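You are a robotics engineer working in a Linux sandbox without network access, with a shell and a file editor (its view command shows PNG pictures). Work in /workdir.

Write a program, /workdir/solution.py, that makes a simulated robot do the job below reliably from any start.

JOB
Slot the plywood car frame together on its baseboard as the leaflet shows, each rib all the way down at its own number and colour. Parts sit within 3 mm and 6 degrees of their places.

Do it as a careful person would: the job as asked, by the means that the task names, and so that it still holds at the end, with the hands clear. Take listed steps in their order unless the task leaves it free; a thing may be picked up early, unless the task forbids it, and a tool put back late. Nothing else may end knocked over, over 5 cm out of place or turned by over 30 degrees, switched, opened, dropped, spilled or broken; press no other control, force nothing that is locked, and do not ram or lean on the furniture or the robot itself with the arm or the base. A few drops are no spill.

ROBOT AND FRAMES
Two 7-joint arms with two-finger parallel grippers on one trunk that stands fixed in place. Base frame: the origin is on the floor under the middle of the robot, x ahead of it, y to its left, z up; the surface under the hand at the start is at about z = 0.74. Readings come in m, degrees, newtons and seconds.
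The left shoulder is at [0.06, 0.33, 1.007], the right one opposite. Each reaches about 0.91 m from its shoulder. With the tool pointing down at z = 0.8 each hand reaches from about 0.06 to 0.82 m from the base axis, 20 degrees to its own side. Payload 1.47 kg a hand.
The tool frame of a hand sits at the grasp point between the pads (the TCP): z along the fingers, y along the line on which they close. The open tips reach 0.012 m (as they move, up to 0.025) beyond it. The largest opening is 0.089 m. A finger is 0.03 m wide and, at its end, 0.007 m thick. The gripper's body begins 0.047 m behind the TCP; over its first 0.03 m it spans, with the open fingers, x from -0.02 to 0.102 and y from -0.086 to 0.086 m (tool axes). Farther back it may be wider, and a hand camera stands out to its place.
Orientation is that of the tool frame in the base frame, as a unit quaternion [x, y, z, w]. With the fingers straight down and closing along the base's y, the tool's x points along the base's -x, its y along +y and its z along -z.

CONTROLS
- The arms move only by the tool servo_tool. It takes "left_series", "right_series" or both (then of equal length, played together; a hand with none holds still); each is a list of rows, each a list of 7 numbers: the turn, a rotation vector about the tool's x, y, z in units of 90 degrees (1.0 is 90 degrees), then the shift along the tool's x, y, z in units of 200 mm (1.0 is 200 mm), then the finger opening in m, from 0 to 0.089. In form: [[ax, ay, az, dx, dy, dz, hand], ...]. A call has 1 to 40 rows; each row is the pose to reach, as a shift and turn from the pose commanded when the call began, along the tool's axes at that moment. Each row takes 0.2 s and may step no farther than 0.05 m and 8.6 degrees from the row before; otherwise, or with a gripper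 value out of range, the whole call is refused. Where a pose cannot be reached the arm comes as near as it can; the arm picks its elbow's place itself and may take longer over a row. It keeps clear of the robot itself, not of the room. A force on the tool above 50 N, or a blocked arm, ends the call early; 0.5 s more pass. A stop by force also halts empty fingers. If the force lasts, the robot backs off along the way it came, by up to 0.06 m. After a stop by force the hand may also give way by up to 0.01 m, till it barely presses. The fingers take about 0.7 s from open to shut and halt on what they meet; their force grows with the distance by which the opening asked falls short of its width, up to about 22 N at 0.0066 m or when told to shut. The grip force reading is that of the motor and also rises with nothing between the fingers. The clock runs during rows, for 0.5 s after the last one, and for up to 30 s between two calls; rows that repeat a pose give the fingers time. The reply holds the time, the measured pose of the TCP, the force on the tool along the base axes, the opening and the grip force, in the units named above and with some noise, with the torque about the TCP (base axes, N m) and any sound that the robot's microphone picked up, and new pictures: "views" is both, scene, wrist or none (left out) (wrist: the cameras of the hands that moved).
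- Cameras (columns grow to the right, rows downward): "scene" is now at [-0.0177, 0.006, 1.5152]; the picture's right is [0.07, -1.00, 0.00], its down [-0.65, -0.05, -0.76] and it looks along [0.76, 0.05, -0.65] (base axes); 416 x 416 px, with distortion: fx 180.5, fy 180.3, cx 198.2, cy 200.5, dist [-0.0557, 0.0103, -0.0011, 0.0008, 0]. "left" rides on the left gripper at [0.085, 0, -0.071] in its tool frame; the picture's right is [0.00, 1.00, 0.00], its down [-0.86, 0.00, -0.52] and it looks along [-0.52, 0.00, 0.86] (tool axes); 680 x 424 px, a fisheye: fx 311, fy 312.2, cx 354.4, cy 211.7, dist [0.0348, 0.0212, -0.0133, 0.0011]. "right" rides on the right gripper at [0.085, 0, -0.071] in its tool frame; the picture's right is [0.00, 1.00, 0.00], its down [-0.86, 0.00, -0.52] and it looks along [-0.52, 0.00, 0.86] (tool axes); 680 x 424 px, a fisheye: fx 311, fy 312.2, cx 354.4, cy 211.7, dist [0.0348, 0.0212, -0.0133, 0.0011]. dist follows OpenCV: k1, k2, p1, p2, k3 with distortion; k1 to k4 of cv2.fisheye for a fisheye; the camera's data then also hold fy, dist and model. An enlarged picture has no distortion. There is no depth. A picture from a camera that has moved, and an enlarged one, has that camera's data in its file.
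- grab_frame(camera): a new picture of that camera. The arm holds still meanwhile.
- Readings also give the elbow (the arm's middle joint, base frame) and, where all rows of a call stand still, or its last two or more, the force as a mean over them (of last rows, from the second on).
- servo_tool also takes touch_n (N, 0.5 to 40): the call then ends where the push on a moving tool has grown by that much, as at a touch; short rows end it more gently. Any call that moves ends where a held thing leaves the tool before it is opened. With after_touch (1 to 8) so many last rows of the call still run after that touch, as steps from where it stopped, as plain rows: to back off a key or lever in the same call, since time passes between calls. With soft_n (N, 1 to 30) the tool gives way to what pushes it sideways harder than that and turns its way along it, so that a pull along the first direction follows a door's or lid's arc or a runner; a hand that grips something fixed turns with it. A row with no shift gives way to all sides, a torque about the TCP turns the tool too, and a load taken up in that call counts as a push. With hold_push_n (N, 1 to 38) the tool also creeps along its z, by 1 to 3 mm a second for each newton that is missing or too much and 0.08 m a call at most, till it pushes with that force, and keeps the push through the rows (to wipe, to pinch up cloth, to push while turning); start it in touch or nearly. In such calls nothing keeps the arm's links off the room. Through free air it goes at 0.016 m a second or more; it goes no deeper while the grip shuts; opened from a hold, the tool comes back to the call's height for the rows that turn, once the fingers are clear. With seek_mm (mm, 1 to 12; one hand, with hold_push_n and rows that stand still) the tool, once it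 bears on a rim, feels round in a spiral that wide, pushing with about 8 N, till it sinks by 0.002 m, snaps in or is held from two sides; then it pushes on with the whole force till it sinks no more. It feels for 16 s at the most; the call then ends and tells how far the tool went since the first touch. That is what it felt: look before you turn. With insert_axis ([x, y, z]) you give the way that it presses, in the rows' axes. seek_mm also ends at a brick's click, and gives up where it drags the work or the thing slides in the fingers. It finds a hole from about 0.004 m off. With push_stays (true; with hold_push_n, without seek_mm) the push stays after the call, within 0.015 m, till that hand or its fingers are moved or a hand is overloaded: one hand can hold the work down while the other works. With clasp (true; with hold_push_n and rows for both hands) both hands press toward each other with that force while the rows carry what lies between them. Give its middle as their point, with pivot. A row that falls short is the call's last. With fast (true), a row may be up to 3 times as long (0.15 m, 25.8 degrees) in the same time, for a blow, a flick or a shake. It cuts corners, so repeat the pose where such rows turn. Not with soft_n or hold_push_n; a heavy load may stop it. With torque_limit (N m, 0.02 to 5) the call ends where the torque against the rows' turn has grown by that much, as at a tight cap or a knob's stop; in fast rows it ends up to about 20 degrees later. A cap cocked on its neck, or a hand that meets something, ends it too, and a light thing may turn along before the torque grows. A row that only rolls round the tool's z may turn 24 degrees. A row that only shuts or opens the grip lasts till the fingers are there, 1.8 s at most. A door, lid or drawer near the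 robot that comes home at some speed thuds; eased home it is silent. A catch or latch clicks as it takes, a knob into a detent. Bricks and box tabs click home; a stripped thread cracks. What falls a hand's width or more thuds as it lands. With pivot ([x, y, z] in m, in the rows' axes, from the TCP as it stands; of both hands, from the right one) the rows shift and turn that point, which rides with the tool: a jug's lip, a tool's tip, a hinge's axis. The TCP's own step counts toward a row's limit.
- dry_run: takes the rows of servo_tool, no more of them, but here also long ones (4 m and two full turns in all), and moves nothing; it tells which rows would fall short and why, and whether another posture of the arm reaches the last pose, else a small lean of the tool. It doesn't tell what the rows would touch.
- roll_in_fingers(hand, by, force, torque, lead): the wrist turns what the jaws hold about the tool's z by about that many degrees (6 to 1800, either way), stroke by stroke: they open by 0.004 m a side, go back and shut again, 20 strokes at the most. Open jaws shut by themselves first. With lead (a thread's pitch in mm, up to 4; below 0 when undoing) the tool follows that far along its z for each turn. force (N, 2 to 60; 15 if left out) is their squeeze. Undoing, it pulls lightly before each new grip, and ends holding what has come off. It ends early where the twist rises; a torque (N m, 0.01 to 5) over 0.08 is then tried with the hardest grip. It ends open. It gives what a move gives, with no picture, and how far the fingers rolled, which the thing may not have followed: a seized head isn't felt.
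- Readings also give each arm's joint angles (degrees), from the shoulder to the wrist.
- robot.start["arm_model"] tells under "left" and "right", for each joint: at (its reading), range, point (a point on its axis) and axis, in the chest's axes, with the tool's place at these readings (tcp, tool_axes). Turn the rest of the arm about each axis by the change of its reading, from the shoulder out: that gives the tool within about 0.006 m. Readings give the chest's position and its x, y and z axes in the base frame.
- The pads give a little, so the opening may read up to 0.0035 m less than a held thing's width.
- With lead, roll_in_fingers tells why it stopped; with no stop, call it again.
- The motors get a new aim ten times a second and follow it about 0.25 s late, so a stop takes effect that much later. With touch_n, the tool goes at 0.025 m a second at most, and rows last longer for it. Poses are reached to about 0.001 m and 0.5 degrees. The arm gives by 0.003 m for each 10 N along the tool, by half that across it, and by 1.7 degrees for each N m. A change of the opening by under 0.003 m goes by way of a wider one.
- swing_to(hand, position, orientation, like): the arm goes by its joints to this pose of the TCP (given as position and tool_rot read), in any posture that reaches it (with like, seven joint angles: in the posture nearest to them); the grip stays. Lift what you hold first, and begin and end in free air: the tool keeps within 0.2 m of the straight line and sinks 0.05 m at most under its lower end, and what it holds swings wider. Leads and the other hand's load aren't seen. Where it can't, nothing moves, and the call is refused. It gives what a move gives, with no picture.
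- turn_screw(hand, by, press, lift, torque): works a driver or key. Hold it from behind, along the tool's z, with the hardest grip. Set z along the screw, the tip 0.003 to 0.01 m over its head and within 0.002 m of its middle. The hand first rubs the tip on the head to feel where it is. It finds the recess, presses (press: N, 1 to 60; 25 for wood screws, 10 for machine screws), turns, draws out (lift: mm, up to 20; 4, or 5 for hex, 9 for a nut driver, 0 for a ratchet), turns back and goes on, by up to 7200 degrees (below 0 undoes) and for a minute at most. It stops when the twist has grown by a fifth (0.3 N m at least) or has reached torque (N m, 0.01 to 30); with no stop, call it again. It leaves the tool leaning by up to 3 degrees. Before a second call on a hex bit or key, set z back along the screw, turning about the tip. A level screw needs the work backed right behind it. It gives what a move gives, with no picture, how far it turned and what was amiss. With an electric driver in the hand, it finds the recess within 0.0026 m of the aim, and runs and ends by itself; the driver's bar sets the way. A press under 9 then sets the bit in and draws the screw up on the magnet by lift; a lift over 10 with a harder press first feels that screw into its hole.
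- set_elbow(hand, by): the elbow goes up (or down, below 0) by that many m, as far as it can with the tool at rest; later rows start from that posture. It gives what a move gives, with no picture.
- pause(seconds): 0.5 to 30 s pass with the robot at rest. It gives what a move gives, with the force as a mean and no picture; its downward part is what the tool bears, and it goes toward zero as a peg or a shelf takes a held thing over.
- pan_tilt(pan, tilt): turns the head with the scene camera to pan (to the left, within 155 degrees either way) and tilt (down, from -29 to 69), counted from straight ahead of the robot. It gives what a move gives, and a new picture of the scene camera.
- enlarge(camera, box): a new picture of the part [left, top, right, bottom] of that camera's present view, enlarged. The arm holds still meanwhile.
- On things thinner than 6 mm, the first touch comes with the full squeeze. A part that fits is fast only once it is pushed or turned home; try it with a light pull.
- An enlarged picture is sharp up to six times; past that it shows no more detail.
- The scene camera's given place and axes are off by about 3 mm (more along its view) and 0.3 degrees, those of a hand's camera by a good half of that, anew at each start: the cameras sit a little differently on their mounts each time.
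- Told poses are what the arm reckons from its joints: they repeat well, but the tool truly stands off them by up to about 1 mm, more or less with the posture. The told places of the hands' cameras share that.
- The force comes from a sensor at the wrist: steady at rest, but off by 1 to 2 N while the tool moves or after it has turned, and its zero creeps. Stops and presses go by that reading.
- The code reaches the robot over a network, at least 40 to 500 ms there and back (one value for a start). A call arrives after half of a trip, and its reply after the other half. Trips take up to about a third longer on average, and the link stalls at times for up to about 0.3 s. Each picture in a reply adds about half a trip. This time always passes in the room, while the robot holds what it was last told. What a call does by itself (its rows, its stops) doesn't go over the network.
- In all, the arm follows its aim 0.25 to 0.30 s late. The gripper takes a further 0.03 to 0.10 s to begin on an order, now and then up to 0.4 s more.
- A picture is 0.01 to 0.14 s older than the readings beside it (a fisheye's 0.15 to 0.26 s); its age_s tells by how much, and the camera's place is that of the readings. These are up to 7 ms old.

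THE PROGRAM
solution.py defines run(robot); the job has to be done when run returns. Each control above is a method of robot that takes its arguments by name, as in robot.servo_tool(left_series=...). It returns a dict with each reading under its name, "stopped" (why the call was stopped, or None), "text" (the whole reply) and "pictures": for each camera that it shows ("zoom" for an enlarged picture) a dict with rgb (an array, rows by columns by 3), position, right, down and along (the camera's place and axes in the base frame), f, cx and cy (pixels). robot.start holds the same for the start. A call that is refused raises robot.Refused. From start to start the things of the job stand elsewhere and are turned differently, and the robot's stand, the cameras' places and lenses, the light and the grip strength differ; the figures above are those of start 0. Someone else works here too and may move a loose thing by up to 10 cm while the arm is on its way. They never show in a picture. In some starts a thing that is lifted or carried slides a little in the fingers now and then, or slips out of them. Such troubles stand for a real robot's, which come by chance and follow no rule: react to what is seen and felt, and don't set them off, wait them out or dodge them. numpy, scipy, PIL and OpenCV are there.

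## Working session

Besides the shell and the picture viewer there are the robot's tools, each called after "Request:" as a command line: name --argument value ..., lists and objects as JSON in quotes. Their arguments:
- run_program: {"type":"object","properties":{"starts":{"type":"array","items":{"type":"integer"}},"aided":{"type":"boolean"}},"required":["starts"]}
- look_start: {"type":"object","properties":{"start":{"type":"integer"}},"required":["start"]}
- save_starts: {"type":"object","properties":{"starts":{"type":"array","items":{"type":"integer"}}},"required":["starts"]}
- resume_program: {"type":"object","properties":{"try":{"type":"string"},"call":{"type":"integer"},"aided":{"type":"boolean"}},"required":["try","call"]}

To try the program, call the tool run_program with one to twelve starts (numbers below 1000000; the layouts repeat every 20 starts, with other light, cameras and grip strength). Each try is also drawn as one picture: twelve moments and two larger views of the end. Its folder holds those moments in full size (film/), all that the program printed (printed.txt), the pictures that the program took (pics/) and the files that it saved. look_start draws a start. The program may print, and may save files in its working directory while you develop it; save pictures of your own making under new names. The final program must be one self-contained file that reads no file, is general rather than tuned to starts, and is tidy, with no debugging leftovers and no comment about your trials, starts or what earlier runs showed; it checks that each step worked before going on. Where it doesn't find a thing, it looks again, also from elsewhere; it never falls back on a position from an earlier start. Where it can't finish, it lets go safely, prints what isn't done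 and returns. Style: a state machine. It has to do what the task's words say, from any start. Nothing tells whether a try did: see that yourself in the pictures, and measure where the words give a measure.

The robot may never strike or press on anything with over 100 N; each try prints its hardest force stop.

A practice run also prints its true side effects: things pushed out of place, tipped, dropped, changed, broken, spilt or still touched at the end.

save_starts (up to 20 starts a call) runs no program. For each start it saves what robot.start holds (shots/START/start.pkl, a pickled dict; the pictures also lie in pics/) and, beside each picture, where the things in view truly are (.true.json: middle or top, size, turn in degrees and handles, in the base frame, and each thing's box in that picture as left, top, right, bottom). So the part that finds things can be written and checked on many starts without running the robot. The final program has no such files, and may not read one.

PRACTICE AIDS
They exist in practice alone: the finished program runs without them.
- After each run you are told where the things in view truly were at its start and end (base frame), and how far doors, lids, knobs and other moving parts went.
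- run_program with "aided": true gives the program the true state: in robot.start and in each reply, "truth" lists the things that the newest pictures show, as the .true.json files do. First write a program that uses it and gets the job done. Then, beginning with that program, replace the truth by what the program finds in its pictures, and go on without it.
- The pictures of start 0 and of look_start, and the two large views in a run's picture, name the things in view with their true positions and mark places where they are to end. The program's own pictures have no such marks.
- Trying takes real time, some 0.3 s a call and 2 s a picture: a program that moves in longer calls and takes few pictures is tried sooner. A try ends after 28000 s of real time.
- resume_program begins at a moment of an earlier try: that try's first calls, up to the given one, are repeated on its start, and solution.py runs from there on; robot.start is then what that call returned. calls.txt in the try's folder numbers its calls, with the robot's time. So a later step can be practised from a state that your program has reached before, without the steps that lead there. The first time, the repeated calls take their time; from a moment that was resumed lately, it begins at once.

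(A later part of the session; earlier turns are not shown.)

```bash
cd /workdir && cat src/job.py
```

```text
# ---------------------------------------------------------------- the job

class Job:
    """The state machine. Each state is a method that returns the next state."""

    def __init__(self, robot):
        self.robot = robot
        self.arms = [Arm(robot, "left"), Arm(robot, "right")]
        self.head = robot.start["pictures"]["scene"]
        self.head_camera = Camera(self.head)
        self.board = Body(baseboard())
        self.holders = []
        self.todo, self.done = kit_parts(), []
        self.grip = self.relay = self.taken_from = None
        self.holding = False
        self.failed = []  # tool poses at which the part in work could not be taken
        self.found_in = []  # the views in which it was last found
        self.tries = 0  # for the part in work
        self.misses = 0  # at seating it

    def run(self):
        state = self.survey
        while state is not None:
            try:
                state = state()
            except (Trouble, self.robot.Refused) as trouble:
                print(f"Trouble: {trouble}.")
                state = self.recover
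            except Stuck as reason:
                self.give_up(reason)
                state = None

    # ------------------------------------------------------------ states

    def survey(self):
        """Finds the baseboard, checks the cameras' mounts against it, and finds the parts."""
        pictures = self.robot.start["pictures"]
        views = [View(pictures[arm.side], arm.camera) for arm in self.arms] + [View(self.head, self.head_camera)]
        if (self.tries or not self.find_board(views)) and not self.find_board(self.look_everywhere()):
            raise Stuck("the baseboard was not found")
        for arm in self.arms:
            self.park(arm)
        views = []
        for arm in self.arms:
            views += self.calibrate(arm)
        likely = []
        for part in self.todo:  # rough poses of all come first, since the parts hide one another
            poses = standing_poses(part.shape, MAT_TOP, views)
            likely.append(guesses(part, poses, views, self.bodies, (6, 2, 0), (0, 0, 2)))
            part.pose = next(iter(likely[-1]), None)
        for part, poses in zip(self.todo, likely):
            if not find(part, poses, views, self.bodies, (2, 1, 0.5), (0.1, 0.1, 0.6)):
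                part.pose = None
        first, second = self.todo[:2]
        if first.pose is not None and second.pose is not None and first.pose[1, 3] < second.pose[1, 3]:
            first.pose, second.pose = second.pose, first.pose
        view = self.look_from_head(0.45)
        fit([view], self.bodies, [Loose(view.camera, (3, 3, 4), 0.3)], self.bodies, (10, 8, 6, 4, 3, 2))
        self.head_camera = view.camera
        self.holders = [Body(block(*HOLDER_MM), part.pose @ pose(ALONG * x))
                        for part in self.todo if part.pose is not None for x in part.holders]
        return self.locate

    def locate(self):
        """Measures the next part from beside it and from over it."""
        part = self.part
        self.count_try()
        if part.pose is None:
            return self.search
        arm = self.plan_grasp()
        if arm is None:
            return self.shove
        over = self.over(part.pose @ self.grip.entry)
        views, self.found_in = self.found_in, []
        for place in (self.beside(over), over):
            arm.travel(place, self.grip.opening)
            views.append(self.look(arm))
        expected, sunk = part.pose, MAT_TOP - part.lowest(part.pose)
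        if abs(sunk) < 4 * MM and part.pose[2, 2] > 0.99:
            part.pose = raised(part.pose, sunk)
            share = settle(part, views, self.bodies, (3, 3, 0.1), (3, 0.4, 1.5))
            part.home = part.pose
        else:
            share = fit(views, [part], [Loose(part, 4, 4, part.shape.middle)], self.bodies, FAR)[0]
        if share < GOOD_FIT or wrong_colour(part, views, self.bodies):
            part.pose = expected
            return self.search
        return self.verify if part.is_seated(self.board) else self.grasp

    def search(self):
        """Looks for a part that was moved or has fallen: first where it last was, then everywhere."""
        part = self.part
        for look in ([self.look_round] if part.pose is not None else []) + [self.look_everywhere]:
            self.found_in = look()
            if self.find_part(part, self.found_in):
                self.measure_neighbours(self.found_in)
                return self.locate
        raise Stuck(f"the {part.name} was not found")

    def shove(self):
        """Pushes a part that no hand can get at into the open."""
        shove = Planner(self).shove()
        if shove is None:
            raise Stuck(f"no hand can get at the {self.part.name}")
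        arm, start, end = shove
        self.failed.append(start)
        self.take_turn(arm).travel(at_height(start, LOOK_HEIGHT), 0.0)
        if not arm.feel([(start, FEEL_STRIDE)], LIGHT_TOUCH):
            arm.feel([(end, FEEL_STRIDE)], LIGHT_TOUCH)
            arm.move(between(arm.aim, start, 0.1), stride=LIFT_STRIDE)
        arm.move(at_height(arm.aim, LOOK_HEIGHT), stride=LIFT_STRIDE)
        return self.search

    def grasp(self):
        part, arm = self.part, self.arm
        if self.plan_grasp() is not arm:
            return self.locate
        self.failed.append(part.pose @ self.grip.entry)
        arm.travel(self.over(self.failed[-1]), self.grip.opening)
        self.take(arm, self.grip)
        self.holding, self.taken_from = True, arm.aim
        if self.relay is None:
            self.failed.pop()
        return self.straighten if part.is_seated(self.board) else self.lift

    def lift(self):
        """Draws the part out and lifts it straight up."""
        out = backed_off(self.arm.aim, 14 * MM)
        self.arm.move(out, raised(self.part.over_all(out, self.grip), -LIFT_SLACK), self.carrying(out),
                      stride=LIFT_STRIDE)
        self.check_held()
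        return self.carry

    def carry(self):
        if self.relay is not None:
            self.convey(self.relay.meeting @ self.grip.tool)
            return self.hand_over
        self.convey(self.carrying(self.seated_tool()))
        return self.align

    def hand_over(self):
        """Passes the part to the other hand, which takes it by its crown."""
        part, giver = self.part, self.arm
        meeting, taker, grip, turn = self.relay
        self.check_held()
        try:
            taker.move(taker.within_reach(at_height(taker.aim, MID_AIR_HEIGHT)), opening=OPEN_TO_TAKE_OVER)
            taker.swing(backed_off(meeting @ turn @ grip.tool, 0.1))
            self.measure_held([self.look(giver), self.look(taker)], ((3, 3, 3), (3, 3, 3)), ((6, 6, 6), (9, 9, 9)))
            part.pose = part.pose @ turn
            self.take(taker, grip)
            self.arm, self.grip, self.relay = taker, grip, None
        finally:
            self.idle.grip(OPEN_WIDE if self.idle is giver else OPEN_TO_TAKE_OVER)
            self.idle.move(backed_off(self.idle.aim, 0.1), stride=LIFT_STRIDE)
            self.park(self.idle)
        return self.carry

    def align(self):
        """Measures the held part against the frame and brings it over its slots."""
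        part, arm = self.part, self.arm
        for _ in range(4):
            self.check_held()
            views = [self.look(arm), self.look_from_head()]
            if not self.measure_frame(views):
                return self.follow_board
            self.measure_held(views, ((1.2, 0.6, 4), (0.1, 0.8, 0.1)), ((6, 0.6, 8), (0.1, 6, 0.1)))
            hover = raised(self.seated_tool(), part.entry + HOVER)
            distance, angle = gap(arm.pose, hover)
            arm.move(at_height(hover, max(hover[2, 3], arm.aim[2, 3])), hover, stride=LIFT_STRIDE)
            if distance < 6 * MM and angle < 1.5:
                return self.insert
        raise Trouble(f"the {part.name} did not come to rest over its slots")

    def follow_board(self):
        """Finds the baseboard anew, with the part held high."""
        arm = self.arm
        self.count_try()
        views = [self.look_from_head(0.45)]
        high = self.carrying(arm.aim)
        for place in (high, self.beside(high)):
            arm.move(place, stride=CARRY_STRIDE)
            views.append(self.look(arm))
        if not self.find_board(views) and not self.find_board(views + [self.look(self.idle)]):
            raise Stuck("the baseboard was not found again")
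        self.park(self.idle)
        return self.carry

    def insert(self):
        """Pushes the part down till it bears on something; if that is too early, draws it out again."""
        part, arm = self.part, self.arm
        home, hover = self.seated_tool(), arm.aim
        arm.feel([(raised(home, -6 * MM), PUSH_STRIDE)], PUSHES[self.misses][0])
        self.check_held()
        if arm.pose[2, 3] - home[2, 3] < 0.55 * part.catch:
            return self.release
        arm.move(hover, stride=LIFT_STRIDE)
        raise Trouble(f"the {part.name} did not go into its slots")

    def straighten(self):
        """Shifts the seated rib along itself, which draws the side profiles upright."""
        arm = self.arm
        for _ in range(5):
            if not self.measure_frame([self.look(arm)]) or abs(self.profile_offset()[0]) < MOST_LEAN / 3:
                break
            arm.feel([(moved(arm.aim, -0.5 * self.profile_offset()[0] * self.board.pose[:3, 0]), PUSH_STRIDE)],
                     LIGHT_TOUCH)
        return self.release

    def release(self):
        self.let_go()
        self.part.pose = self.board.pose @ self.part.seat
        return self.verify

    def verify(self):
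        """Looks whether the part is all the way down in its place, and the frame upright."""
        part, arm = self.part, self.arm
        arm.travel(self.beside(at_height(arm.aim, max(arm.aim[2, 3], LOOK_HEIGHT))))
        views = [self.look(arm), self.look_from_head()]
        if not self.measure_frame(views) or settle(part, views, self.bodies, (2, 2, 3), (2, 1.5, 1)) < GOOD_FIT:
            self.count_try()
            return self.search
        if not part.is_seated(self.board):
            self.misses = min(self.misses + 1, len(PUSHES) - 1)
            return self.locate
        if isinstance(part, Rib) and abs(self.profile_offset()[0]) > MOST_LEAN and self.tries < MOST_TRIES / 2:
            self.count_try()
            return self.grasp
        print(f"The {part.name} is in its place.")
        self.done.append(Seated(self.todo.pop(0), self.board))
        self.tries, self.misses, self.failed = 0, 0, []
        return self.locate if self.todo else self.finish

    def recover(self):
        """After a step that failed: goes on with a part that is still held, or looks for it."""
        self.count_try()
        arm = self.arm
        if not self.holders or not self.todo:
            return self.survey if self.todo else self.finish
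        arm.grip(arm.opening)
        if self.holding and arm.width > PLY / 2:
            self.misses = (self.misses + 1) % len(PUSHES)
            return self.carry if self.misses else self.put_back
        if self.holding:
            self.part.pose = at_height(arm.pose @ inv(self.grip.tool), MAT_TOP)
        self.let_go()
        return self.search

    def put_back(self):
        """Returns the held part to where it came from, so that it can be taken anew."""
        down = self.part.home @ self.grip.tool if self.relay is None else self.taken_from
        self.convey(self.carrying(down))
        self.arm.feel([(raised(self.part.over_all(down, self.grip), -LIFT_SLACK), FEEL_STRIDE), (down, FEEL_STRIDE)],
                      LIGHT_TOUCH)
        self.let_go()
        self.part.pose = down @ inv(self.grip.tool)
        return self.search

    def finish(self):
        for arm in self.arms:
            self.park(arm)
        print("The frame is complete.")

    def give_up(self, reason):
        """Puts a held part back where it came from, takes the hands away and tells what is left."""
        try:
            if self.holding:
                self.put_back()
            for arm in self.arms if self.board.pose is not None else ():
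                self.park(arm)
        except (Trouble, self.robot.Refused) as trouble:
            print(f"Trouble: {trouble}.")
        left = ", ".join(part.name for part in self.todo) or "nothing"
        print(f"Not finished, because {reason}. Not in place: {left}.")

    # ------------------------------------------------------------ bookkeeping

    @property
    def part(self):
        return self.todo[0]

    @property
    def idle(self):
        return self.arms[self.arm is self.arms[0]]

    @property
    def bodies(self):
        return [body for body in [self.board] + self.done + self.todo if body.pose is not None]

    @property
    def profiles(self):
        return [body for body in self.done if isinstance(body.part, Profile)]

    @property
    def mid_air(self):
        x, y = self.board.pose[:2, 3]
        return np.array([max(x - 0.1, 0.42), y, MID_AIR_HEIGHT])

    @property
    def clear_area(self):
        """The corners of the area in which the wrist may be."""
        return self.board.pose[:2, 3] - (0.4, 0.58), self.board.pose[:2, 3] + (0.19, 0.58)

    def levelled_board(self):
        return level(*self.board.pose[:2, 3], BOARD_TOP, yaw_of(self.board.pose))

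    def profile_offset(self):
        return np.mean([profile.offset() for profile in self.profiles], axis=0)

    def count_try(self):
        self.tries += 1
        if self.tries > MOST_TRIES:
            raise Stuck("too many tries have failed")

    def check_held(self):
        if self.arm.width < PLY / 2:
            raise Trouble(f"the {self.part.name} has slipped out of the fingers")

    # ------------------------------------------------------------ looking

    def look(self, arm):
        """A picture from that hand, once it has come to rest."""
        arm.read(self.robot.pause(seconds=0.5))
        picture = self.robot.grab_frame(camera=arm.side)["pictures"][arm.side]
        return View(picture, arm.camera, arm.hand() + self.arms[arm is self.arms[0]].bodies())

    def look_from_head(self, reach=0.27):
        """An enlarged picture from the head that shows that much all round the baseboard's middle."""
        whole, middle = View(self.head, self.head_camera), self.board.pose[:3, 3] + UP * 0.04
        half = reach * self.head["f"] / np.linalg.norm(middle - whole.pose[:3, 3])
        u, v = np.clip(whole.project(middle[None])[0], half, np.array(whole.rgb.shape[1::-1]) - half)
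        box = [int(side) for side in (u - half, v - half, u + half, v + half)]
        picture = self.robot.enlarge(camera="scene", box=box)["pictures"]["zoom"]
        return View(picture, copy.copy(self.head_camera), self.arms[0].bodies() + self.arms[1].bodies())

    def look_from(self, arm, x, y, yaw_deg):
        """A picture from over that place. The yaw is that of the left hand, and mirrored for the right."""
        arm.travel(arm.within_reach(pointing_down((x, y, SWING_HEIGHT), yaw_deg * arm.outward)))
        return self.look(arm)

    def look_round(self):
        """Pictures from round the place where the part last was."""
        x, y = self.part.pose[:2, 3]
        arm = self.take_turn(self.arms_by_side(y)[0])
        return [self.look_from(arm, x + dx, y + dy * arm.outward, yaw)
                for dx, dy, yaw in ((-0.02, 0.07, 0), (-0.02, -0.07, 0), (0.03, 0.0, -90), (-0.02, 0.02, -135))]

    def look_everywhere(self):
        """Pictures of the whole table, from each hand in turn."""
        x, y = (0.5, 0.0) if self.board.pose is None else self.board.pose[:2, 3]
        views = []
        for arm in self.arms:
            self.take_turn(arm)
            views += [self.look_from(arm, x + dx, y + dy * arm.outward, yaw)
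                      for dx, dy, yaw in ((0.1, 0.36, -135), (0.05, 0.05, -135), (-0.05, 0.08, 0), (-0.05, 0.32, 0))]
        return views

    def calibrate(self, arm):
        """Fits a hand camera's mount and white to the baseboard, seen from three sides. Returns the views."""
        x, y = self.board.pose[:2, 3]
        views = [self.look_from(arm, x + dx, y + dy * arm.outward, yaw) for dx, dy, yaw in
                 ((0.08, 0.33, -135), (0.05, 0.06, -135), (0.0, 0.1, 0), (0.02, 0.24, 30))]
        self.park(arm)
        self.board.pose = self.levelled_board()
        loose = [Loose(self.board, (10, 10, 0.5), (0.05, 0.05, 2)), Loose(arm.camera, (1.8, 1.8, 2.8), 0.2)]
        if fit(views, [self.board], loose, [self.board], FAR)[0] < GOOD_FIT:
            raise Trouble("the baseboard is not where it was")
        points = apply(self.board.pose, [(x, station, 0.0) for x in (-0.055, 0.0, 0.06) for station in STATIONS])
        arm.camera.white = np.median(np.vstack([view.sample(view.project(points)[None])[0][view.sees(points, [])]
                                                for view in views]), axis=0)
        return views

    def find_board(self, views):
        poses = standing_poses(self.board.shape, BOARD_TOP, views)
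        poses = guesses(self.board, poses, views, self.done, (5, 5, 0), (0, 0, 2))
        return find(self.board, poses, views, self.done, (3, 3, 0.5), (0.1, 0.1, 1.1))

    def find_part(self, part, views):
        """Looks for the part in any pose."""
        views = [view.without([body for body in self.bodies[1:] if body is not part]) for view in views]
        poses = [guesses(part, poses, views, self.bodies, (25 * part.shape.high[0] / 0.3, 4, 4), (6, 6, 6), 3)
                 for poses in (standing_poses(part.shape, MAT_TOP, views), *fallen_poses(part.shape, views))]
        poses = np.vstack(poses)
        poses = unlike(part.shape, np.vstack([poses, poses @ HALF_TURN]) if isinstance(part, Profile) else poses, 40)
        found = find(part, poses, views, self.bodies, (3, 2.5, 2.5), (3, 3, 3), FAR)
        if found:
            fit(views, [part], [Loose(part, 6, 6, part.shape.middle)], self.bodies, FAR)
        return found

    def measure_neighbours(self, views):
        """Corrects the parts that wait near the part in work, which it may have tipped or knocked over."""
        for other in self.todo[1:]:
            if other.pose is not None and other.distance(self.part.skin).min() < 0.06:
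                poses = [other.pose @ pose(turn=ALONG * math.radians(tip)) for tip in (0, 4, -4, 8, -8)]
                if not find(other, poses, views, self.bodies, (1, 0.7, 0.3), (1, 0.3, 0.5)):
                    self.find_part(other, views)

    def measure_frame(self, views):
        """Corrects the baseboard and the profiles from a hand's view, and with them the place of the head's."""
        if self.holding:
            self.part.pose = self.arm.pose @ inv(self.grip.tool)
        expected = self.board.pose = self.levelled_board()
        if settle(self.board, views[:1], self.bodies, (2.5, 2.5, 0.4), (0.03, 0.03, 0.7)) < GOOD_FIT:
            self.board.pose = expected
            return False
        for profile in self.profiles:
            profile.on_board = profile.part.seat
            settle(profile, views[:1], self.bodies, (0.8, 0.2, 0.4), (1.5, 0.03, 0.05), about_foot=True)
        for view in views[1:]:
            fit([view], [self.board] + self.done, [Loose(view.camera, 2, 0.15)], self.bodies)
        return True

    def measure_held(self, views, *spreads):
        """Corrects the grip from pictures of the held part, allowing it one spread after the other."""
        part, arm = self.part, self.arm
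        self.check_held()
        part.pose = arm.pose @ inv(self.grip.tool)
        if not any(settle(part, views, self.bodies, *spread) > GOOD_FIT for spread in spreads):
            raise Trouble(f"the {part.name} is not in the fingers as expected")
        self.grip.tool = inv(part.pose) @ arm.pose

    # ------------------------------------------------------------ moving

    def arms_by_side(self, y):
        return self.arms if y > self.board.pose[1, 3] else self.arms[::-1]

    def take_turn(self, arm):
        """Gives the work to that arm, with the other out of its way."""
        if arm is not self.arm:
            self.park(self.arm)
            self.arm = arm
        return arm

    def rest(self, arm):
        """Where the hand waits, out of the other's way."""
        x, y = (0.5, 0.0) if self.board.pose is None else self.board.pose[:2, 3]
        return arm.within_reach(pointing_down((max(x - 0.02, 0.5), y + 0.35 * arm.outward, SWING_HEIGHT), 0))

    def park(self, arm):
        arm.travel(self.rest(arm))

    def over(self, tool):
        """The pose over everything from which the hand comes down to that tool pose."""
        back = backed_off(tool, 0.06)
        return self.arm.within_reach(at_height(back, max(back[2, 3], LOOK_HEIGHT)))

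    def beside(self, tool):
        """A pose from which the camera sees the face of a part that lies under that tool pose."""
        way = unit(tool[:3, 1] * (1.0, 1.0, 0.0))
        return self.arm.within_reach(moved(tool, way * math.copysign(0.07, way @ (self.arm.shoulder - tool[:3, 3]))))

    def carrying(self, tool):
        return self.arm.within_reach(self.part.over_all(tool, self.grip))

    def seated_tool(self):
        """The tool's pose with the held part in its place. A rib follows the slots in the profiles."""
        shift = np.zeros(3)
        if isinstance(self.part, Rib):
            shift[1] = self.profile_offset()[1]
        shift[0] = PUSHES[self.misses][1]
        return self.board.pose @ pose(shift) @ self.part.seat @ self.grip.tool

    def convey(self, target):
        """Takes the held part over everything to that tool pose; a wide turn is made in mid-air."""
        arm = self.arm
        up = max(arm.aim, self.carrying(arm.aim), key=lambda tool: tool[2, 3])
        if gap(up, target)[1] > 40:
            arm.move(up, arm.within_reach(placed(up, self.mid_air)), stride=CARRY_STRIDE)
            arm.swing(placed(target, self.mid_air))
            up = arm.aim
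        arm.move(up, target, stride=CARRY_STRIDE)

    def take(self, arm, grip):
        """Comes down on the part and closes the fingers on it."""
        part = self.part
        tool = part.pose @ grip.entry
        touched = arm.feel([(backed_off(tool, 0.04), FEEL_STRIDE), (tool, FEEL_STRIDE)], LIGHT_TOUCH)
        if touched and gap(arm.pose, tool)[0] > max(3 * MM, grip.depth - 15 * MM):
            raise Trouble(f"the hand met something on its way to the {part.name}")
        arm.grip(0.0)
        widest = 2 * MM + 1.1 * grip.width if grip.entry is grip.tool else grip.opening - 3 * MM
        if not 0.9 * grip.width - 2 * MM < arm.width < widest:
            raise Trouble(f"the fingers did not close on the {part.name}")
        off = inv(tool) @ arm.pose  # the pads draw the part into their middle, but don't shift it along them
        grip.tool = grip.tool @ pose(off[:3, 3] * (1.0, 0.0, 1.0), turn_of(off) * ACROSS)

    def let_go(self):
        arm = self.arm
        arm.grip(max(arm.opening, OPEN_TO_RELEASE, self.grip.opening if self.grip else 0.0))
        self.holding = False
        if arm.aim[2, 3] < LOOK_HEIGHT:
            back = backed_off(arm.aim, 0.04)
            arm.move(back, at_height(back, max(back[2, 3], LOOK_HEIGHT)), stride=CARRY_STRIDE)

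    def plan_grasp(self):
        """Chooses the arm and the grip for the part as it stands or lies. Returns the arm, or None."""
        part, plan = self.part, Planner(self).plan()
        if plan is None:
            return None
        arm, part.pose, self.grip, self.relay = plan
        return self.take_turn(arm)


def run(robot):
    Job(robot).run()
```

```bash
cd /workdir && cat src/head.py src/grips.py src/parts.py
```

```text
"""Slots the plywood car frame together: both side profiles, then the ribs from front to rear.

The program knows the kit (outlines, colours, seats) and finds the baseboard and every part in its
pictures. A state machine takes one part at a time: locate, grasp, lift, carry, align, insert,
release, verify. A part that is not where it was expected is searched for and taken again.

Lengths are in metres unless a name says otherwise. A part's frame has its origin in the middle of
its foot, x along it, y through its thickness and z up.
"""
import copy
import math
from collections import namedtuple
from functools import cached_property, lru_cache
from itertools import product

import cv2
import numpy as np
from scipy.spatial.transform import Rotation

MM = 0.001
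TABLE_TOP = 0.74
MAT_TOP = TABLE_TOP + 12 * MM
BOARD_TOP = MAT_TOP + 20 * MM
WORK_AREA = ((0.25, 0.9), (-0.65, 0.7))

CARRY_HEIGHT = BOARD_TOP + 0.11  # of a carried part's foot
LOOK_HEIGHT = BOARD_TOP + 0.145  # of the tool, with the fingertips over everything
SWING_HEIGHT = BOARD_TOP + 0.2
MID_AIR_HEIGHT = BOARD_TOP + 0.28  # where a held part can be turned over
LIFT_SLACK = 40 * MM  # so much of a lift may slant, where the arm does not reach straight up
SPARE_REACH = (30 * MM, 15 * MM, 0.0, -10 * MM)  # at carrying height
HOVER = 14 * MM  # of a held part over the mouth of its slots
FREE_STRIDE, CARRY_STRIDE, LIFT_STRIDE, FEEL_STRIDE, PUSH_STRIDE = 45 * MM, 35 * MM, 12 * MM, 5 * MM, 2.5 * MM
OPEN_WIDE, OPEN_TO_TAKE_OVER, OPEN_TO_RELEASE = 89 * MM, 30 * MM, 18 * MM
STEEPEST_PINCH = 28.0  # degrees between a rim's normal and the line of the pads' push
MOST_TILT = 55.0  # degrees of the tool from upright, near the table
SCOOP_GAP, DEEPEST_SCOOP, SHOVE_RUN_UP = 2 * MM, 16 * MM, 5 * MM
# Ways to take a part: the angle between the pads and the faces (None for a grip on the rim), and the least depth.
SURE_TO_DOUBTFUL = ((0, 8 * MM), (15, 10 * MM), (30, 9 * MM), (40, 7 * MM), (None, 0.0), (50, 5 * MM))
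LEAST_ELBOW_BEND = math.radians(30)
LIGHT_TOUCH = 4.0  # newtons
PUSHES = ((6.0, 0.0), (9.0, 0.0), (12.0, 1.5 * MM), (12.0, -1.5 * MM))  # newtons and offset, try after try
MOST_LEAN = 1.5 * MM  # of the side profiles, at half their height
MOST_TRIES = 24  # for each part

GRAZING = 0.06
FAINTEST_EDGE = 0.04
FAINTEST_MARK = 0.35
GOOD_FIT = 0.45
NEAR, FAR = (4.0, 2.5, 1.5, 1.0), (8.0, 6.0, 4.0, 2.5, 1.5, 1.0)  # mm within which an edge is sought, round after round


class Trouble(Exception):
    """A step did not work; the state machine may try again."""


class Stuck(Exception):
    """The job cannot be finished."""
# ---------------------------------------------------------------- choosing a grip

class Grip:
    """A way to hold a part.

    tool is the tool's pose in the part's frame, width the part's width between the pads and depth how far the
    fingers reach over it. entry is the tool's pose when the fingers begin to close from the opening.
    """

    def __init__(self, tool, width, depth):
        self.tool = self.entry = tool
        self.width, self.depth = width, depth
        self.opening = min(8 * MM + 1.16 * width, OPEN_WIDE)

    def scooping(self, angle):
        """This grip, entered with the tool tipped about the part's edge, so that one finger gets under that edge."""
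        if not angle:
            return self
        grip, side = copy.copy(self), np.sign(angle)
        edge = pose((0.0, side * PLY / 2, fingertip(PLY) - self.depth))
        grip.opening = (PLY + self.depth * abs(math.sin(angle))) / math.cos(angle) + 8 * MM
        grip.entry = (self.tool @ edge @ pose(turn=-angle * ALONG) @ inv(edge)
                      @ pose(ACROSS * side * (PLY / 2 + SCOOP_GAP - grip.opening / 2)))
        return grip


def face_grips(shape, bearing_deg, offset, yaw_deg, lean_deg=0.0):
    """Grips on the faces, the deepest first, from that side of the shape (0 is its crown) and off its middle."""
    frame = pose(shape.middle, ACROSS * math.radians(bearing_deg))
    skin = apply(inv(frame), shape.skin)
    top = skin[np.abs(skin[:, 0] - offset) < (13 * MM if bearing_deg else 8 * MM), 2]
    if not len(top):
        return []
    return [Grip(frame @ pointing_down((offset, 0.0, top.max() + fingertip(PLY) - depth), yaw_deg, lean_deg), PLY, depth)
            for depth in np.arange(29.5, 5.0, -1.0) * MM]


def pinches(shape):
    """The places where the pads can clamp a shape by its rim, the surest first: (middle, way across, width)."""
    facets = [(spread(a, b, MM), normal) for a, b, _, normal in shape.sides()]
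    points = np.vstack([points for points, _ in facets])
    normals = np.vstack([np.tile(normal, (len(points), 1)) for points, normal in facets])
    found = []
    for angle, shift in product(np.radians(np.arange(-90, 90, 5)), np.arange(-0.12, 0.12, 4 * MM)):
        way, side = pose(turn=ACROSS * angle)[:3, :3].T[[2, 0]]
        under = np.abs((points - shape.middle) @ side - shift) < 16 * MM
        heights = (points[under] - shape.middle) @ way
        if not under.any() or not 40 * MM < np.ptp(heights) < OPEN_WIDE - 8 * MM:
            continue
        high, low = heights > heights.max() - 0.4 * MM, heights < heights.min() + 0.4 * MM
        lines = unit(points[under][high, None] - points[under][low])
        square = np.minimum((lines * normals[under][high, None]).sum(2), -(lines * normals[under][low]).sum(2))
        slant = math.degrees(math.acos(min(square.max(), 1.0)))
        if slant < STEEPEST_PINCH:
            middle = shape.middle + side * shift + way * (heights.max() + heights.min()) / 2
            found.append((slant + 200 * abs(shift) + 500 * np.ptp(heights), middle, way, np.ptp(heights)))
    return [pinch[1:] for pinch in sorted(found, key=lambda pinch: pinch[0])]


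def rim_grips(shape, up):
    """Grips across the rim of a shape that lies on a face. Each is a list, the deepest first."""
    down = -ACROSS * np.sign(up[1])
    for (middle, way, width), sense in product(pinches(shape), (1, -1)):
        tool = pose(middle)
        tool[:3, :3] = np.column_stack([np.cross(sense * way, down), sense * way, down])
        yield [Grip(tool @ pose(UP * (depth - PLY / 2 - fingertip(width))), width, depth)
               for depth in np.arange(14, 4, -1) * MM]


# How a part goes from one hand to the other: its pose in mid-air, the arm that takes it, that arm's grip,
# and the turn from the part's frame to the frame in which that grip is given.
Relay = namedtuple("Relay", "meeting taker grip turn")

# How a part is taken: by which arm, from which pose, in which grip, and the relay if it has to change hands.
Plan = namedtuple("Plan", "arm place grip relay")


class Planner:
    """Finds out how a part can get from where it is to its seat."""

    def __init__(self, job):
        self.part, self.board, self.mid_air, self.failed = job.part, job.board, job.mid_air, job.failed
        self.arms, self.clear_area = job.arms_by_side(self.part.pose[1, 3]), job.clear_area
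        self.obstacles = [body for body in job.bodies if body is not self.part] + job.holders
        self.resting = [arm.bodies_at(job.rest(arm), arm.opening) for arm in self.arms]
        self.seat = self.board.pose @ self.part.seat

    def plan(self):
        """The surest way to take the part, or None."""
        for scoop, depth in SURE_TO_DOUBTFUL:
            plan = (self.direct(scoop, depth) if scoop is not None else None) or self.relayed(self.takes(
                self.part.pose, scoop, depth))
            if plan:
                return plan
        return None

    def direct(self, scoop, depth):
        """A plan in which one hand takes the part by its crown and seats it, or None."""
        for place, arm in product(self.part.ways_round(self.board), self.arms):
            for grip in self.crown_grips(arm, range(-30, 51, 5), depth, place, scoop):
                return Plan(arm, place, grip, None)
        return None

    def relayed(self, grips):
        """A plan in which one hand takes the part in one of the grips and passes it on, or None."""
        place = self.part.pose
        for given in grips:
            hand = hand_at(given.tool, given.opening)
            for giver, taker in (self.arms, self.arms[::-1]):
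                if not self.reaches(giver, place @ given.entry, given, 0.0):
                    continue
                for taken, turn in product(self.takeovers[taker], self.part.turns):
                    if apart(hand, hand_at(turn @ taken.tool, OPEN_TO_TAKE_OVER), 6 * MM):
                        meeting = self.meeting(giver, given.tool, taker, turn @ taken.tool)
                        if meeting is not None:
                            return Plan(giver, place, given, Relay(meeting, taker, taken, turn))
        return None

    def shove(self):
        """How closed fingers can push the part into the open: (arm, the tool's first pose, its last), or None."""
        part, choices = self.part, []
        for quarter in range(4):
            way = level(0.0, 0.0, 0.0, yaw_of(part.pose) + quarter * math.pi / 2)[:3, 0]
            for distance in np.arange(10, 81, 10) * MM:
                after = moved(part.pose, way * distance)
                x, y = np.abs(apply(after, part.shape.middle) - self.board.pose[:3, 3] - ALONG * 0.05)[:2]
                if not apart([Body(part.shape, raised(after, 2 * MM))], self.obstacles, -MM):
                    break
                if distance > 25 * MM and x < 0.1 and y < 0.42:
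                    free = any(any(self.takes(after, scoop, depth + 3 * MM)) for scoop, depth in SURE_TO_DOUBTFUL[:4:3])
                    choices.append((distance if free else 1.0 - distance, distance, way))
        for _, distance, way in sorted(choices, key=lambda choice: choice[0]):
            for start, arm in product(self.pushers(way, distance), self.arms):
                end = moved(start, way * (distance + SHOVE_RUN_UP))
                if self.gets_to(arm, start, end, at_height(start, LOOK_HEIGHT), at_height(end, LOOK_HEIGHT)):
                    return arm, start, end
        return None

    def pushers(self, way, distance):
        """The tool poses from which closed fingers have room to push the part that way; the lowest first."""
        part = self.part
        frame = level(*apply(part.pose, part.shape.middle)[:2], 0.0, math.atan2(way[1], way[0]))
        skin = apply(inv(frame), part.skin)
        for tip, side, yaw in product(max(part.lowest(part.pose), MAT_TOP) + np.arange(1, 45, 3.6) * MM,
                                      sorted(np.arange(-24, 25, 2) * MM, key=abs), (90, -90, 0, 180)):
            ahead = skin[(np.abs(skin[:, 1] - side) < (12 if yaw % 180 else 4) * MM) & (skin[:, 2] > tip + 3 * MM), 0]
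            if len(ahead) > 8:
                start = frame @ pointing_down((ahead.min() - 15 * MM - SHOVE_RUN_UP, side, tip + fingertip(0.0)), yaw)
                if (not self.tried_in_vain(start) and apart(hand_at(start, 0.0), [part], 2 * MM)
                        and all(self.has_room(moved(start, way * run), 0.0, MM)
                                for run in np.linspace(distance + SHOVE_RUN_UP, 0.0, 5))):
                    yield start

    @cached_property
    def takeovers(self):
        return {arm: list(self.crown_grips(arm, range(-20, 41, 10), 9 * MM)) for arm in self.arms}

    def crown_grips(self, arm, leans, depth, place=None, scoop=0):
        """The grips on the crown in which the arm can seat the part, and take it from the place if one is given.

        The most central and upright come first.
        """
        yaw = 0 if self.seat[:3, 0] @ (self.seat[:3, 3] - arm.shoulder) > 0 else 180
        choices = product(np.array([0, 12, -12, 24, -24, 32, -32]) * MM, leans, SPARE_REACH)
        grips = {}
        for offset, lean, spare in sorted(choices, key=lambda c: abs(c[1]) + (2 * abs(c[0]) - 0.8 * c[2]) / MM):
            if (offset, lean) not in grips:
                grips[offset, lean] = self.deepest(
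                    face_grips(self.part.shape, 0, offset, yaw, lean), depth, place, scoop, seated=True)
            grip = grips[offset, lean]
            if (grip is not None and self.reaches(arm, self.seat @ grip.tool, grip, spare)
                    and (place is None or self.reaches(arm, place @ grip.entry, grip, spare))):
                grips[offset, lean] = None
                yield grip

    def takes(self, place, scoop, depth):
        """The grips that have room with the part at that place: on its faces, or with no scoop given, on its rim."""
        shape, up = self.part.shape, place[2, :3]
        if scoop is None:
            choices = rim_grips(shape, up) if abs(up[1]) > 0.7 else ()
        else:
            sides = product(range(-165, 181, 15), np.array([0, 15, -15, 30, -30, 45, -45, 55, -55]) * MM, (0, 180))
            choices = sorted(filter(None, (face_grips(shape, *side) for side in sides)), key=lambda grips: (
                200 * np.linalg.norm(grips[0].tool[:3, 3] - shape.middle) + 10 * up @ grips[0].tool[:3, 2]))
        return filter(None, (self.deepest(grips, depth, place, scoop or 0) for grips in choices))

    def deepest(self, grips, depth, place, scoop, seated=False):
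        """The first of the grips that has room at the place and in the seat, if the one of that depth has."""
        def usable(grip):
            return ((place is None or self.can_enter(place, grip))
                    and (not seated or self.has_room(self.seat @ grip.tool, Grip(grip.tool, PLY, 0).opening + 2 * MM)))

        grips = [grip for grip in grips if depth <= grip.depth and (not scoop or grip.depth < DEEPEST_SCOOP)]
        if grips and scoop:
            angle = math.copysign(math.radians(scoop), -(place @ grips[0].tool)[2, 1])
            grips = [grip.scooping(angle) for grip in grips]
        return next(filter(usable, grips)) if grips and usable(grips[-1]) else None

    def can_enter(self, place, grip):
        """Whether the hand has room to come to the part at that place and to close, in a way not tried in vain."""
        tool = place @ grip.entry
        floor = MAT_TOP if grip.width == PLY else max(TABLE_TOP, min(MAT_TOP, self.part.lowest(place))) - 0.6 * MM
        if tool[2, 2] > -math.cos(math.radians(MOST_TILT)) or self.tried_in_vain(tool):
            return False
        hand = hand_at(tool, grip.opening)
        closed = hand_at(tool, grip.width) if grip.entry is grip.tool else []
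        return (min(body.skin[:, 2].min() for body in hand + closed) > floor
                and apart(hand, [Body(self.part.shape, place)], 1.2 * MM)
                and all(self.has_room(backed_off(tool, back * MM), grip.opening) for back in (0, 20, 45)))

    def tried_in_vain(self, tool):
        return sum(np.less(gap(tool, tried), (20 * MM, 20)).all() for tried in self.failed) > 1

    def has_room(self, tool, opening, margin=2 * MM):
        wrist = tool[:2, 3] - 0.25 * tool[:2, 2]
        return (np.all((self.clear_area[0] < wrist) & (wrist < self.clear_area[1]))
                and apart(hand_at(tool, opening), self.obstacles, margin))

    def reaches(self, arm, tool, grip, spare):
        return self.gets_to(arm, tool, arm.farther(self.part.over_all(tool, grip), spare), backed_off(tool, 0.05))

    def gets_to(self, arm, *tools):
        """Whether the arm reaches the tool poses, clear of the other arm at rest."""
        other = self.resting[arm is self.arms[0]]
        return all(bodies and apart(bodies, other, 25 * MM) for bodies in (arm.bodies_at(tool, PLY) for tool in tools))

    def meeting(self, giver, given, taker, taken):
        """A pose of the part in mid-air that both tools reach, each from its own side, or None."""
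        across = unit(taken[:3, 2] - given[:3, 2]) * giver.outward
        up = -taken[:3, 2] - given[:3, 2] + 0.01 * given[:3, 0]
        along = unit(np.cross(across, up))
        square = np.eye(4)
        square[:3, :3] = along, across, np.cross(along, across)
        square = square @ pose(-(given[:3, 3] + taken[:3, 3]) / 2)
        for yaw, pitch in product(np.radians([0, 25, -25, 50, -50]), np.radians([0, -25, 25])):
            place = pose(self.mid_air, UP * yaw) @ pose(turn=ACROSS * pitch) @ square
            ours, theirs = ([arm.bodies_at(backed_off(place @ tool, back), OPEN_TO_TAKE_OVER) for back in (0.0, 0.1)]
                            for arm, tool in ((giver, given), (taker, taken)))
            if all(ours + theirs) and all(apart(ours[a], theirs[b], 5 * MM) for a, b in ((0, 0), (0, 1), (1, 0))):
                return place
        return None
# ---------------------------------------------------------------- parts

class Part(Body):
    """A piece of the frame.

    seat is its pose on the baseboard. Coming down, it meets its slots at the height entry over that, and it can
    catch on an edge down to the height catch. turns are the turns that leave it looking the same, and holders
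    the places along it where it stands between blocks.
    """

    def __init__(self, name, shape, seat, entry):
        super().__init__(shape)
        self.name, self.seat, self.entry = name, seat, entry
        self.home = None  # where it last stood on the mat

    def ways_round(self, board):
        """The poses that put the part where it is, the one nearest to its seat's bearing first."""
        seat = board.pose @ self.seat
        return sorted((self.pose @ turn for turn in self.turns), key=lambda place: gap(place, seat)[1])

    def is_seated(self, board):
        distance, angle = gap(self.ways_round(board)[0], board.pose @ self.seat)
        return distance < 2.2 * MM and angle < 5.0

    def lowest(self, place):
        return apply(place, self.shape.skin)[:, 2].min()

    def over_all(self, tool, grip):
        """The tool pose, raised or lowered so that the hand and the part in that grip pass over everything."""
        return raised(tool, CARRY_HEIGHT - min(self.lowest(tool @ inv(grip.tool)), tool[2, 3] - 30 * MM))


class Profile(Part):
    catch, turns, holders = GROOVE_DEPTH, (np.eye(4),), (-110 * MM, 110 * MM)

    def __init__(self, name, groove):
        super().__init__(f"{name} side profile", plywood(profile_outline(), 5 * MM),
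                         level(groove, 0.0, -GROOVE_DEPTH, -math.pi / 2), GROOVE_DEPTH)


class Rib(Part):
    catch, turns, holders = 16.5 * MM, (np.eye(4), HALF_TURN), (0.0,)

    def __init__(self, colour, station):
        mouth = max(z for x, z in profile_outline() if abs(x + station) < PLY)
        super().__init__(f"{colour} rib", plywood(rib_outline(colour), 3 * MM, colour), level(0.0, station, 0.0),
                         mouth - GROOVE_DEPTH)


class Seated(Body):
    """A part that is in its place, and so moves with the baseboard."""

    def __init__(self, part, board):
        self.part, self.board = part, board
        super().__init__(part.shape, board.pose @ part.seat)

    @property
    def pose(self):
        return self.board.pose @ self.on_board

    @pose.setter
    def pose(self, place):
        self.on_board = inv(self.board.pose) @ place

    def offset(self):
        """How far its middle is from where it belongs, along the baseboard's axes."""
        return apply(self.on_board, self.shape.middle) - apply(self.part.seat, self.shape.middle)


def kit_parts():
    """The parts in the leaflet's order."""
    return [Profile("first", -GROOVE_X), Profile("second", GROOVE_X), *map(Rib, COLOURS, STATIONS)]
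```

```bash
cd /workdir && cat src/arm.py src/kit.py src/drop.py; cat ed.py
```

```text
# ---------------------------------------------------------------- arms

class Kinematics:
    """Forward and inverse kinematics of one arm, from the model that the robot gives."""

    def __init__(self, start, side):
        model = start["arm_model"][side]
        chest, axes = np.array(start["chest position"]), np.array(start["chest axes"])
        self.home = np.radians(model["at"])
        self.limits = np.radians(model["range"])
        self.points = np.array(model["point"]) @ axes + chest
        self.axes = np.array(model["axis"]) @ axes
        self.axes /= np.linalg.norm(self.axes, axis=1)[:, None]
        self.tool = pose(np.array(model["tcp"]) @ axes + chest)
        self.tool[:3, :3] = Rotation.from_matrix((np.array(model["tool_axes"]) @ axes).T).as_matrix()

    def forward(self, joints):
        """The tool's pose, and a point on each joint's axis with that axis."""
        chain, points, axes = np.eye(4), [], []
        for point, axis, angle in zip(self.points, self.axes, joints - self.home):
            points.append(chain[:3, :3] @ point + chain[:3, 3])
            axes.append(chain[:3, :3] @ axis)
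            link = pose(turn=axis * angle)
            link[:3, 3] = point - link[:3, :3] @ point
            chain = chain @ link
        return chain @ self.tool, np.array(points), np.array(axes)

    def inverse(self, target):
        """Joint angles with the elbow straight over the line of reach, or None if out of easy reach."""
        reach = target[:3, 3] - 0.25 * target[:3, 2] - self.points[0]
        bearing = math.atan2(reach[1], reach[0])
        spin = (bearing - yaw_of(target) + math.pi) % (2 * math.pi) - math.pi
        sense = np.sign(self.axes[0][2])
        joints = np.array([bearing * sense, 0.4, 0.0, 1.5, 0.0, 1.0, spin * sense])
        for _ in range(40):
            tool, points, axes = self.forward(joints)
            error = np.r_[target[:3, 3] - tool[:3, 3], 0.3 * turn_of(target @ inv(tool))]
            if np.linalg.norm(error) < 1e-4:
                inside = np.all((joints > self.limits[:, 0] + 0.1) & (joints < self.limits[:, 1] - 0.1))
                return joints if inside and joints[3] > LEAST_ELBOW_BEND else None
            jacobian = np.vstack([np.cross(axes, tool[:3, 3] - points).T, 0.3 * axes.T])
            jacobian[:, 2] = 0.0
            step = jacobian.T @ np.linalg.solve(jacobian @ jacobian.T + 1e-5 * np.eye(6), error)
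            joints = joints + step * min(1.0, 0.4 / np.abs(step).max())
        return None


class Arm:
    """One arm: keeps track of its commanded pose and turns paths into rows."""

    def __init__(self, robot, side):
        self.robot, self.side = robot, side
        self.outward = 1.0 if side == "left" else -1.0
        self.kinematics = Kinematics(robot.start, side)
        self.shoulder = self.kinematics.points[1]
        self.camera = Camera(robot.start["pictures"][side])
        self.opening = OPEN_WIDE
        self.read(robot.start)
        self.aim = self.pose.copy()

    def read(self, reply):
        self.pose = pose(reply[self.side + "_position"],
                         Rotation.from_quat(reply[self.side + "_tool_rot"]).as_rotvec())
        self.force = np.array(reply[self.side + "_wrist_force"])
        self.torque = np.array(reply[self.side + "_torque"])
        self.width = reply[self.side + "_grip_width"]
        self.joints = np.radians(reply[self.side + "_joint angles"])

    def reaches(self, *targets):
        return all(self.kinematics.inverse(target) is not None for target in targets)

    def farther(self, target, distance):
        """The pose at the same height, that much farther from the shoulder."""
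        return moved(target, distance * unit((target[:3, 3] - self.shoulder) * (1.0, 1.0, 0.0)))

    def within_reach(self, target):
        """The pose, shifted toward the shoulder or away from it as far as it takes to reach it."""
        for distance in sorted(np.arange(-20, 12) * 0.015, key=abs):
            if self.reaches(self.farther(target, distance)):
                return self.farther(target, distance)
        raise Trouble(f"the {self.side} arm cannot reach its next place")

    def hand(self):
        return hand_at(self.pose, self.width)

    def limbs(self, joints):
        """The room that the arm takes up behind the hand."""
        tool, points, _ = self.kinematics.forward(joints)
        points = [points[1], points[3], points[4], points[6] - 40 * MM * tool[:3, 2]]
        return [limb(a, b) for a, b in zip(points, points[1:])]

    def bodies(self):
        return self.hand() + self.limbs(self.joints)

    def bodies_at(self, tool, opening):
        """The room that hand and arm would take up at that tool pose, or None if it is out of reach."""
        joints = self.kinematics.inverse(tool)
        return None if joints is None else hand_at(tool, opening) + self.limbs(joints)

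    def elbow_tilt(self):
        """How far the plane of upper arm and forearm leans from upright, in degrees."""
        return abs(math.degrees(math.asin(self.kinematics.forward(self.joints)[2][3][2])))

    def swing(self, target):
        """Goes by the joints, through free air, to the posture that keeps the elbow tucked in."""
        target = self.within_reach(target)
        joints = self.kinematics.inverse(target)
        reply = self.robot.swing_to(
            hand=self.side, position=target[:3, 3].tolist(), like=np.degrees(joints).tolist(),
            orientation=Rotation.from_matrix(target[:3, :3]).as_quat().tolist())
        self.read(reply)
        self.aim = self.pose.copy() if reply["stopped"] else target.copy()
        if reply["stopped"]:
            raise Trouble(f"the {self.side} arm was stopped: {reply['stopped']}")

    def steps(self, legs):
        """The poses of the rows along straight legs, each given as (pose, longest row)."""
        poses, last = [], self.aim
        for target, stride in legs:
            distance, angle = gap(last, target)
            count = math.ceil(max(distance / stride, angle / 7.0) - 1e-6)
            poses += [between(last, target, (k + 1) / count) for k in range(count)]
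            last = target
        return poses or [last]

    def play(self, poses, **options):
        """Runs rows through the poses. Returns False if the robot stopped them early."""
        for first in range(0, len(poses), 40):
            batch, back = poses[first:first + 40], inv(self.aim)
            rows = [[*(turn_of(back @ p) / (math.pi / 2)).tolist(), *((back @ p)[:3, 3] / 0.2).tolist(),
                     self.opening] for p in batch]
            reply = self.robot.servo_tool(**{self.side + "_series": rows}, **options)
            self.read(reply)
            if reply["stopped"]:
                if "on the row's line" in reply["stopped"]:
                    self.aim = self.nearest_on([self.aim] + batch)
                else:
                    self.aim = self.pose.copy()
                return False
            self.aim = batch[-1].copy()
        return True

    def nearest_on(self, poses):
        """The pose along the rows that lies nearest to where the tool is."""
        found = []
        for a, b in zip(poses, poses[1:]):
            line = b[:3, 3] - a[:3, 3]
            share = (self.pose[:3, 3] - a[:3, 3]) @ line / max(line @ line, 1e-12)
            found.append(between(a, b, min(1.0, max(0.0, share))))
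        return min(found, key=lambda p: np.linalg.norm(p[:3, 3] - self.pose[:3, 3]))

    def move(self, *targets, stride=FREE_STRIDE, opening=None):
        """Goes through free air by way of the poses, easing into the last one."""
        if opening is not None:
            self.opening = opening
        poses = self.steps([(target, stride) for target in targets])
        before = poses[-2] if len(poses) > 1 else self.aim
        if gap(before, poses[-1])[0] > 0.012:
            poses.insert(-1, between(before, poses[-1], 0.75))
        if not self.play(poses):
            raise Trouble(f"the {self.side} arm was stopped on its way")
        distance, angle = gap(self.aim, self.pose)
        if distance > 0.003 or angle > 1.2:
            self.aim = self.pose.copy()

    def travel(self, target, opening=None):
        """Takes the empty hand up, over everything, and down to the pose."""
        if np.allclose(self.aim, target, atol=0.003) and opening in (None, self.opening):
            return
        up = at_height(self.aim, max(self.aim[2, 3], LOOK_HEIGHT))
        if gap(up, target)[1] > 50 or self.elbow_tilt() > 6:
            if self.aim[2, 3] < SWING_HEIGHT - 5 * MM:
                self.move(up, self.within_reach(at_height(up, SWING_HEIGHT)))
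            self.swing(at_height(target, SWING_HEIGHT))
            up = self.aim
        self.move(up, at_height(target, max(target[2, 3], LOOK_HEIGHT)), target, opening=opening)

    def feel(self, legs, force):
        """Goes along the legs till the push grows by that force. Returns True at a touch."""
        return not self.play(self.steps(legs), touch_n=force)

    def grip(self, opening):
        self.opening = opening
        self.play([self.aim])
# ---------------------------------------------------------------- the kit

COLOURS = ("red", "orange", "yellow", "green", "teal", "blue", "purple", "black")
PLY = 6 * MM
GROOVE_X, GROOVE_DEPTH = 34 * MM, 8 * MM
STATIONS = np.arange(-140, 141, 40) * MM
DOT_X, DOT_RADIUS = -78.5 * MM, 5.3 * MM
HOLDER_MM = (28, 20, 0, 12)  # the blocks between which a part stands: length, thickness, foot and top
TAPE_HALF, TAPE_DROP = 13.5 * MM, 11 * MM

# The upper half-outline of each rib in mm, from its side to its crown.
RIB_SHOULDERS = {
    "red": [(54, 29), (51, 37), (44, 42.4), (34, 45.3), (17, 47)],
    "orange": [(62, 39), (59, 47), (52, 52.2), (34, 55.3), (17, 57)],
    "yellow": [(65, 44), (62, 52), (55, 57.4), (34, 63.2), (17, 65)],
    "green": [(66, 44), (63, 52), (54, 59.2), (45, 82), (39, 86.5), (17, 89)],
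    "teal": [(67, 44), (64, 52), (55, 59.2), (45, 89), (39, 93.5), (17, 96)],
    "blue": [(68, 44), (65, 52), (56, 59.2), (45, 83), (39, 87.5), (17, 90)],
    "purple": [(66, 44), (63, 52), (54, 59.2), (45, 68), (39, 72.7), (17, 75)],
    "black": [(58, 44), (55, 52), (48, 57.4), (34, 62.3), (17, 64)],
}
# The top line of a side profile in mm, from its front to its rear, before the slots are cut.
PROFILE_TOP = [(165, 34), (159, 44), (145.25, 50.5), (134.75, 54.7), (105.25, 62), (94.75, 65), (65.25, 70.5),
               (54.75, 74.5), (25.25, 91), (14.75, 95.5), (-14.75, 100.5), (-25.25, 101), (-54.75, 97),
               (-65.25, 94), (-94.75, 82.5), (-105.25, 79.5), (-134.75, 71), (-145.25, 68), (-159, 63.3), (-165, 53)]

# How each surface looks beside the white of the baseboard, in natural logarithms: red over green,
# blue over green, and the least and the most brightness.
SURFACES = {
    "red": (0.92, -0.03, -1.4, 0.2), "orange": (0.55, -0.84, -1.1, 0.3), "yellow": (0.13, -1.3, -0.9, 0.4),
    "green": (-0.66, -0.57, -1.5, 0.2), "teal": (-0.98, 0.03, -1.2, 0.2), "blue": (-0.38, 0.63, -1.3, 0.2),
    "purple": (0.5, 0.82, -1.3, 0.2), "black": (0.0, 0.03, -1.2, -0.55), "white": (0.0, 0.0, -0.55, 0.5),
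    "rim": (0.19, -0.12, -1.6, -0.45), "wood": (0.15, -0.31, -1.7, 0.1), "lit wood": (0.12, -0.24, 0.1, 0.6),
    "mat": (-0.115, -0.02, -1.6, 0.0),
}
RIM, LIT_WOOD = map(list(SURFACES).index, ("rim", "lit wood"))


def rib_outline(colour):
    shoulder = RIB_SHOULDERS[colour]
    side = shoulder[0][0]
    half = [(28.75, 0), (30.75, 3.5), (30.75, 20), (37.25, 20), (37.25, 3.5), (39.25, 0),
            (side - 5, 0), (side, 12)] + shoulder
    return np.array(half + [(-x, z) for x, z in reversed(half)]) * MM


def profile_outline():
    points = [(-165, 1.5), (-163.5, 0), (163.5, 0), (165, 1.5)] + PROFILE_TOP[:2]
    for (x0, z0), (x1, z1) in zip(PROFILE_TOP[2:-2:2], PROFILE_TOP[3:-2:2]):
        points += [(x0, z0), (x0 - 2, z0 - 3), (x0 - 2, 28), (x1 + 2, 28), (x1 + 2, z1 - 3), (x1, z1)]
    return np.array(points + PROFILE_TOP[-2:]) * MM
DROP_PROFILES=0.35;DROP_RIBS=1.0;DIRECT_ONLY=True
def HOOK(job,spy):
    rng=np.random.default_rng(int(spy.start['pictures']['left']['rgb'].sum()))
    chosen={p.name for p in job.todo if rng.random()<(DROP_RIBS if isinstance(p,Rib) else DROP_PROFILES)};res=[];job.left=[]
    lift0=job.lift
    def lift():
        p,arm=job.part,job.arm
        if p.name not in chosen or job.relay or job.tries>1: return lift0()
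        chosen.discard(p.name);out=backed_off(arm.aim,.014);top=job.carrying(out)
        if rng.random()<.5:
            poses=arm.steps([(out,LIFT_STRIDE),(top,LIFT_STRIDE)]);k=int(rng.integers(5,len(poses)));poses=(poses+[poses[-1]]*3)[:k+3]
        else:
            arm.move(out,top,stride=LIFT_STRIDE);seat=job.board.pose@p.seat@job.grip.tool
            poses=arm.steps([(job.carrying(seat),CARRY_STRIDE)]);k=int(rng.integers(0,4));poses=(poses+[poses[-1]]*3)[:k+3]
        back=inv(arm.aim)
        rows=[[*(turn_of(back@q)/(math.pi/2)).tolist(),*((back@q)[:3,3]/.2).tolist(),0.0 if i<k else .012] for i,q in enumerate(poses)]
        r=spy.servo_tool(**{arm.side+'_series':rows});arm.read(r);arm.aim=arm.pose.copy();arm.opening=0.0;spy.pause(seconds=1)
        res.append(p.name[:3]);raise Trouble('DROPPED')
    lift.__name__='lift';job.lift=lift
    if DIRECT_ONLY: Planner.relayed=lambda *a:None;job.look_everywhere=lambda:(_ for _ in()).throw(Stuck('not found'))
    B=Job.bodies.fget;Job.bodies=property(lambda s:B(s)+[q for q in s.left if q.pose is not None])
    O=Job.profile_offset;Job.profile_offset=lambda s:O(s) if s.profiles else np.zeros(3)
    def run():
        state=job.survey
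        while state is not None:
            try: state=state()
            except (Trouble,spy.Refused) as t: print(f'Trouble: {t}.');state=job.recover
            except Stuck as t:
                print(f'SKIP {job.part.name}: {t}');res.append('X'+job.part.name[:3]+':'+str(t)[-22:][:9].strip())
                try:
                    if job.holding: job.put_back()
                except (Trouble,spy.Refused): job.holding=False
                job.left.append(job.todo.pop(0));job.tries=job.misses=0;state=job.locate if job.todo else job.finish
        print('RESULT',*res)
    job.run=run
def sub(f,a,b):
    s=open(f'/workdir/src/{f}.py').read();assert s.count(a)==1,(f,a,s.count(a));open(f'/workdir/src/{f}.py','w').write(s.replace(a,b))
```

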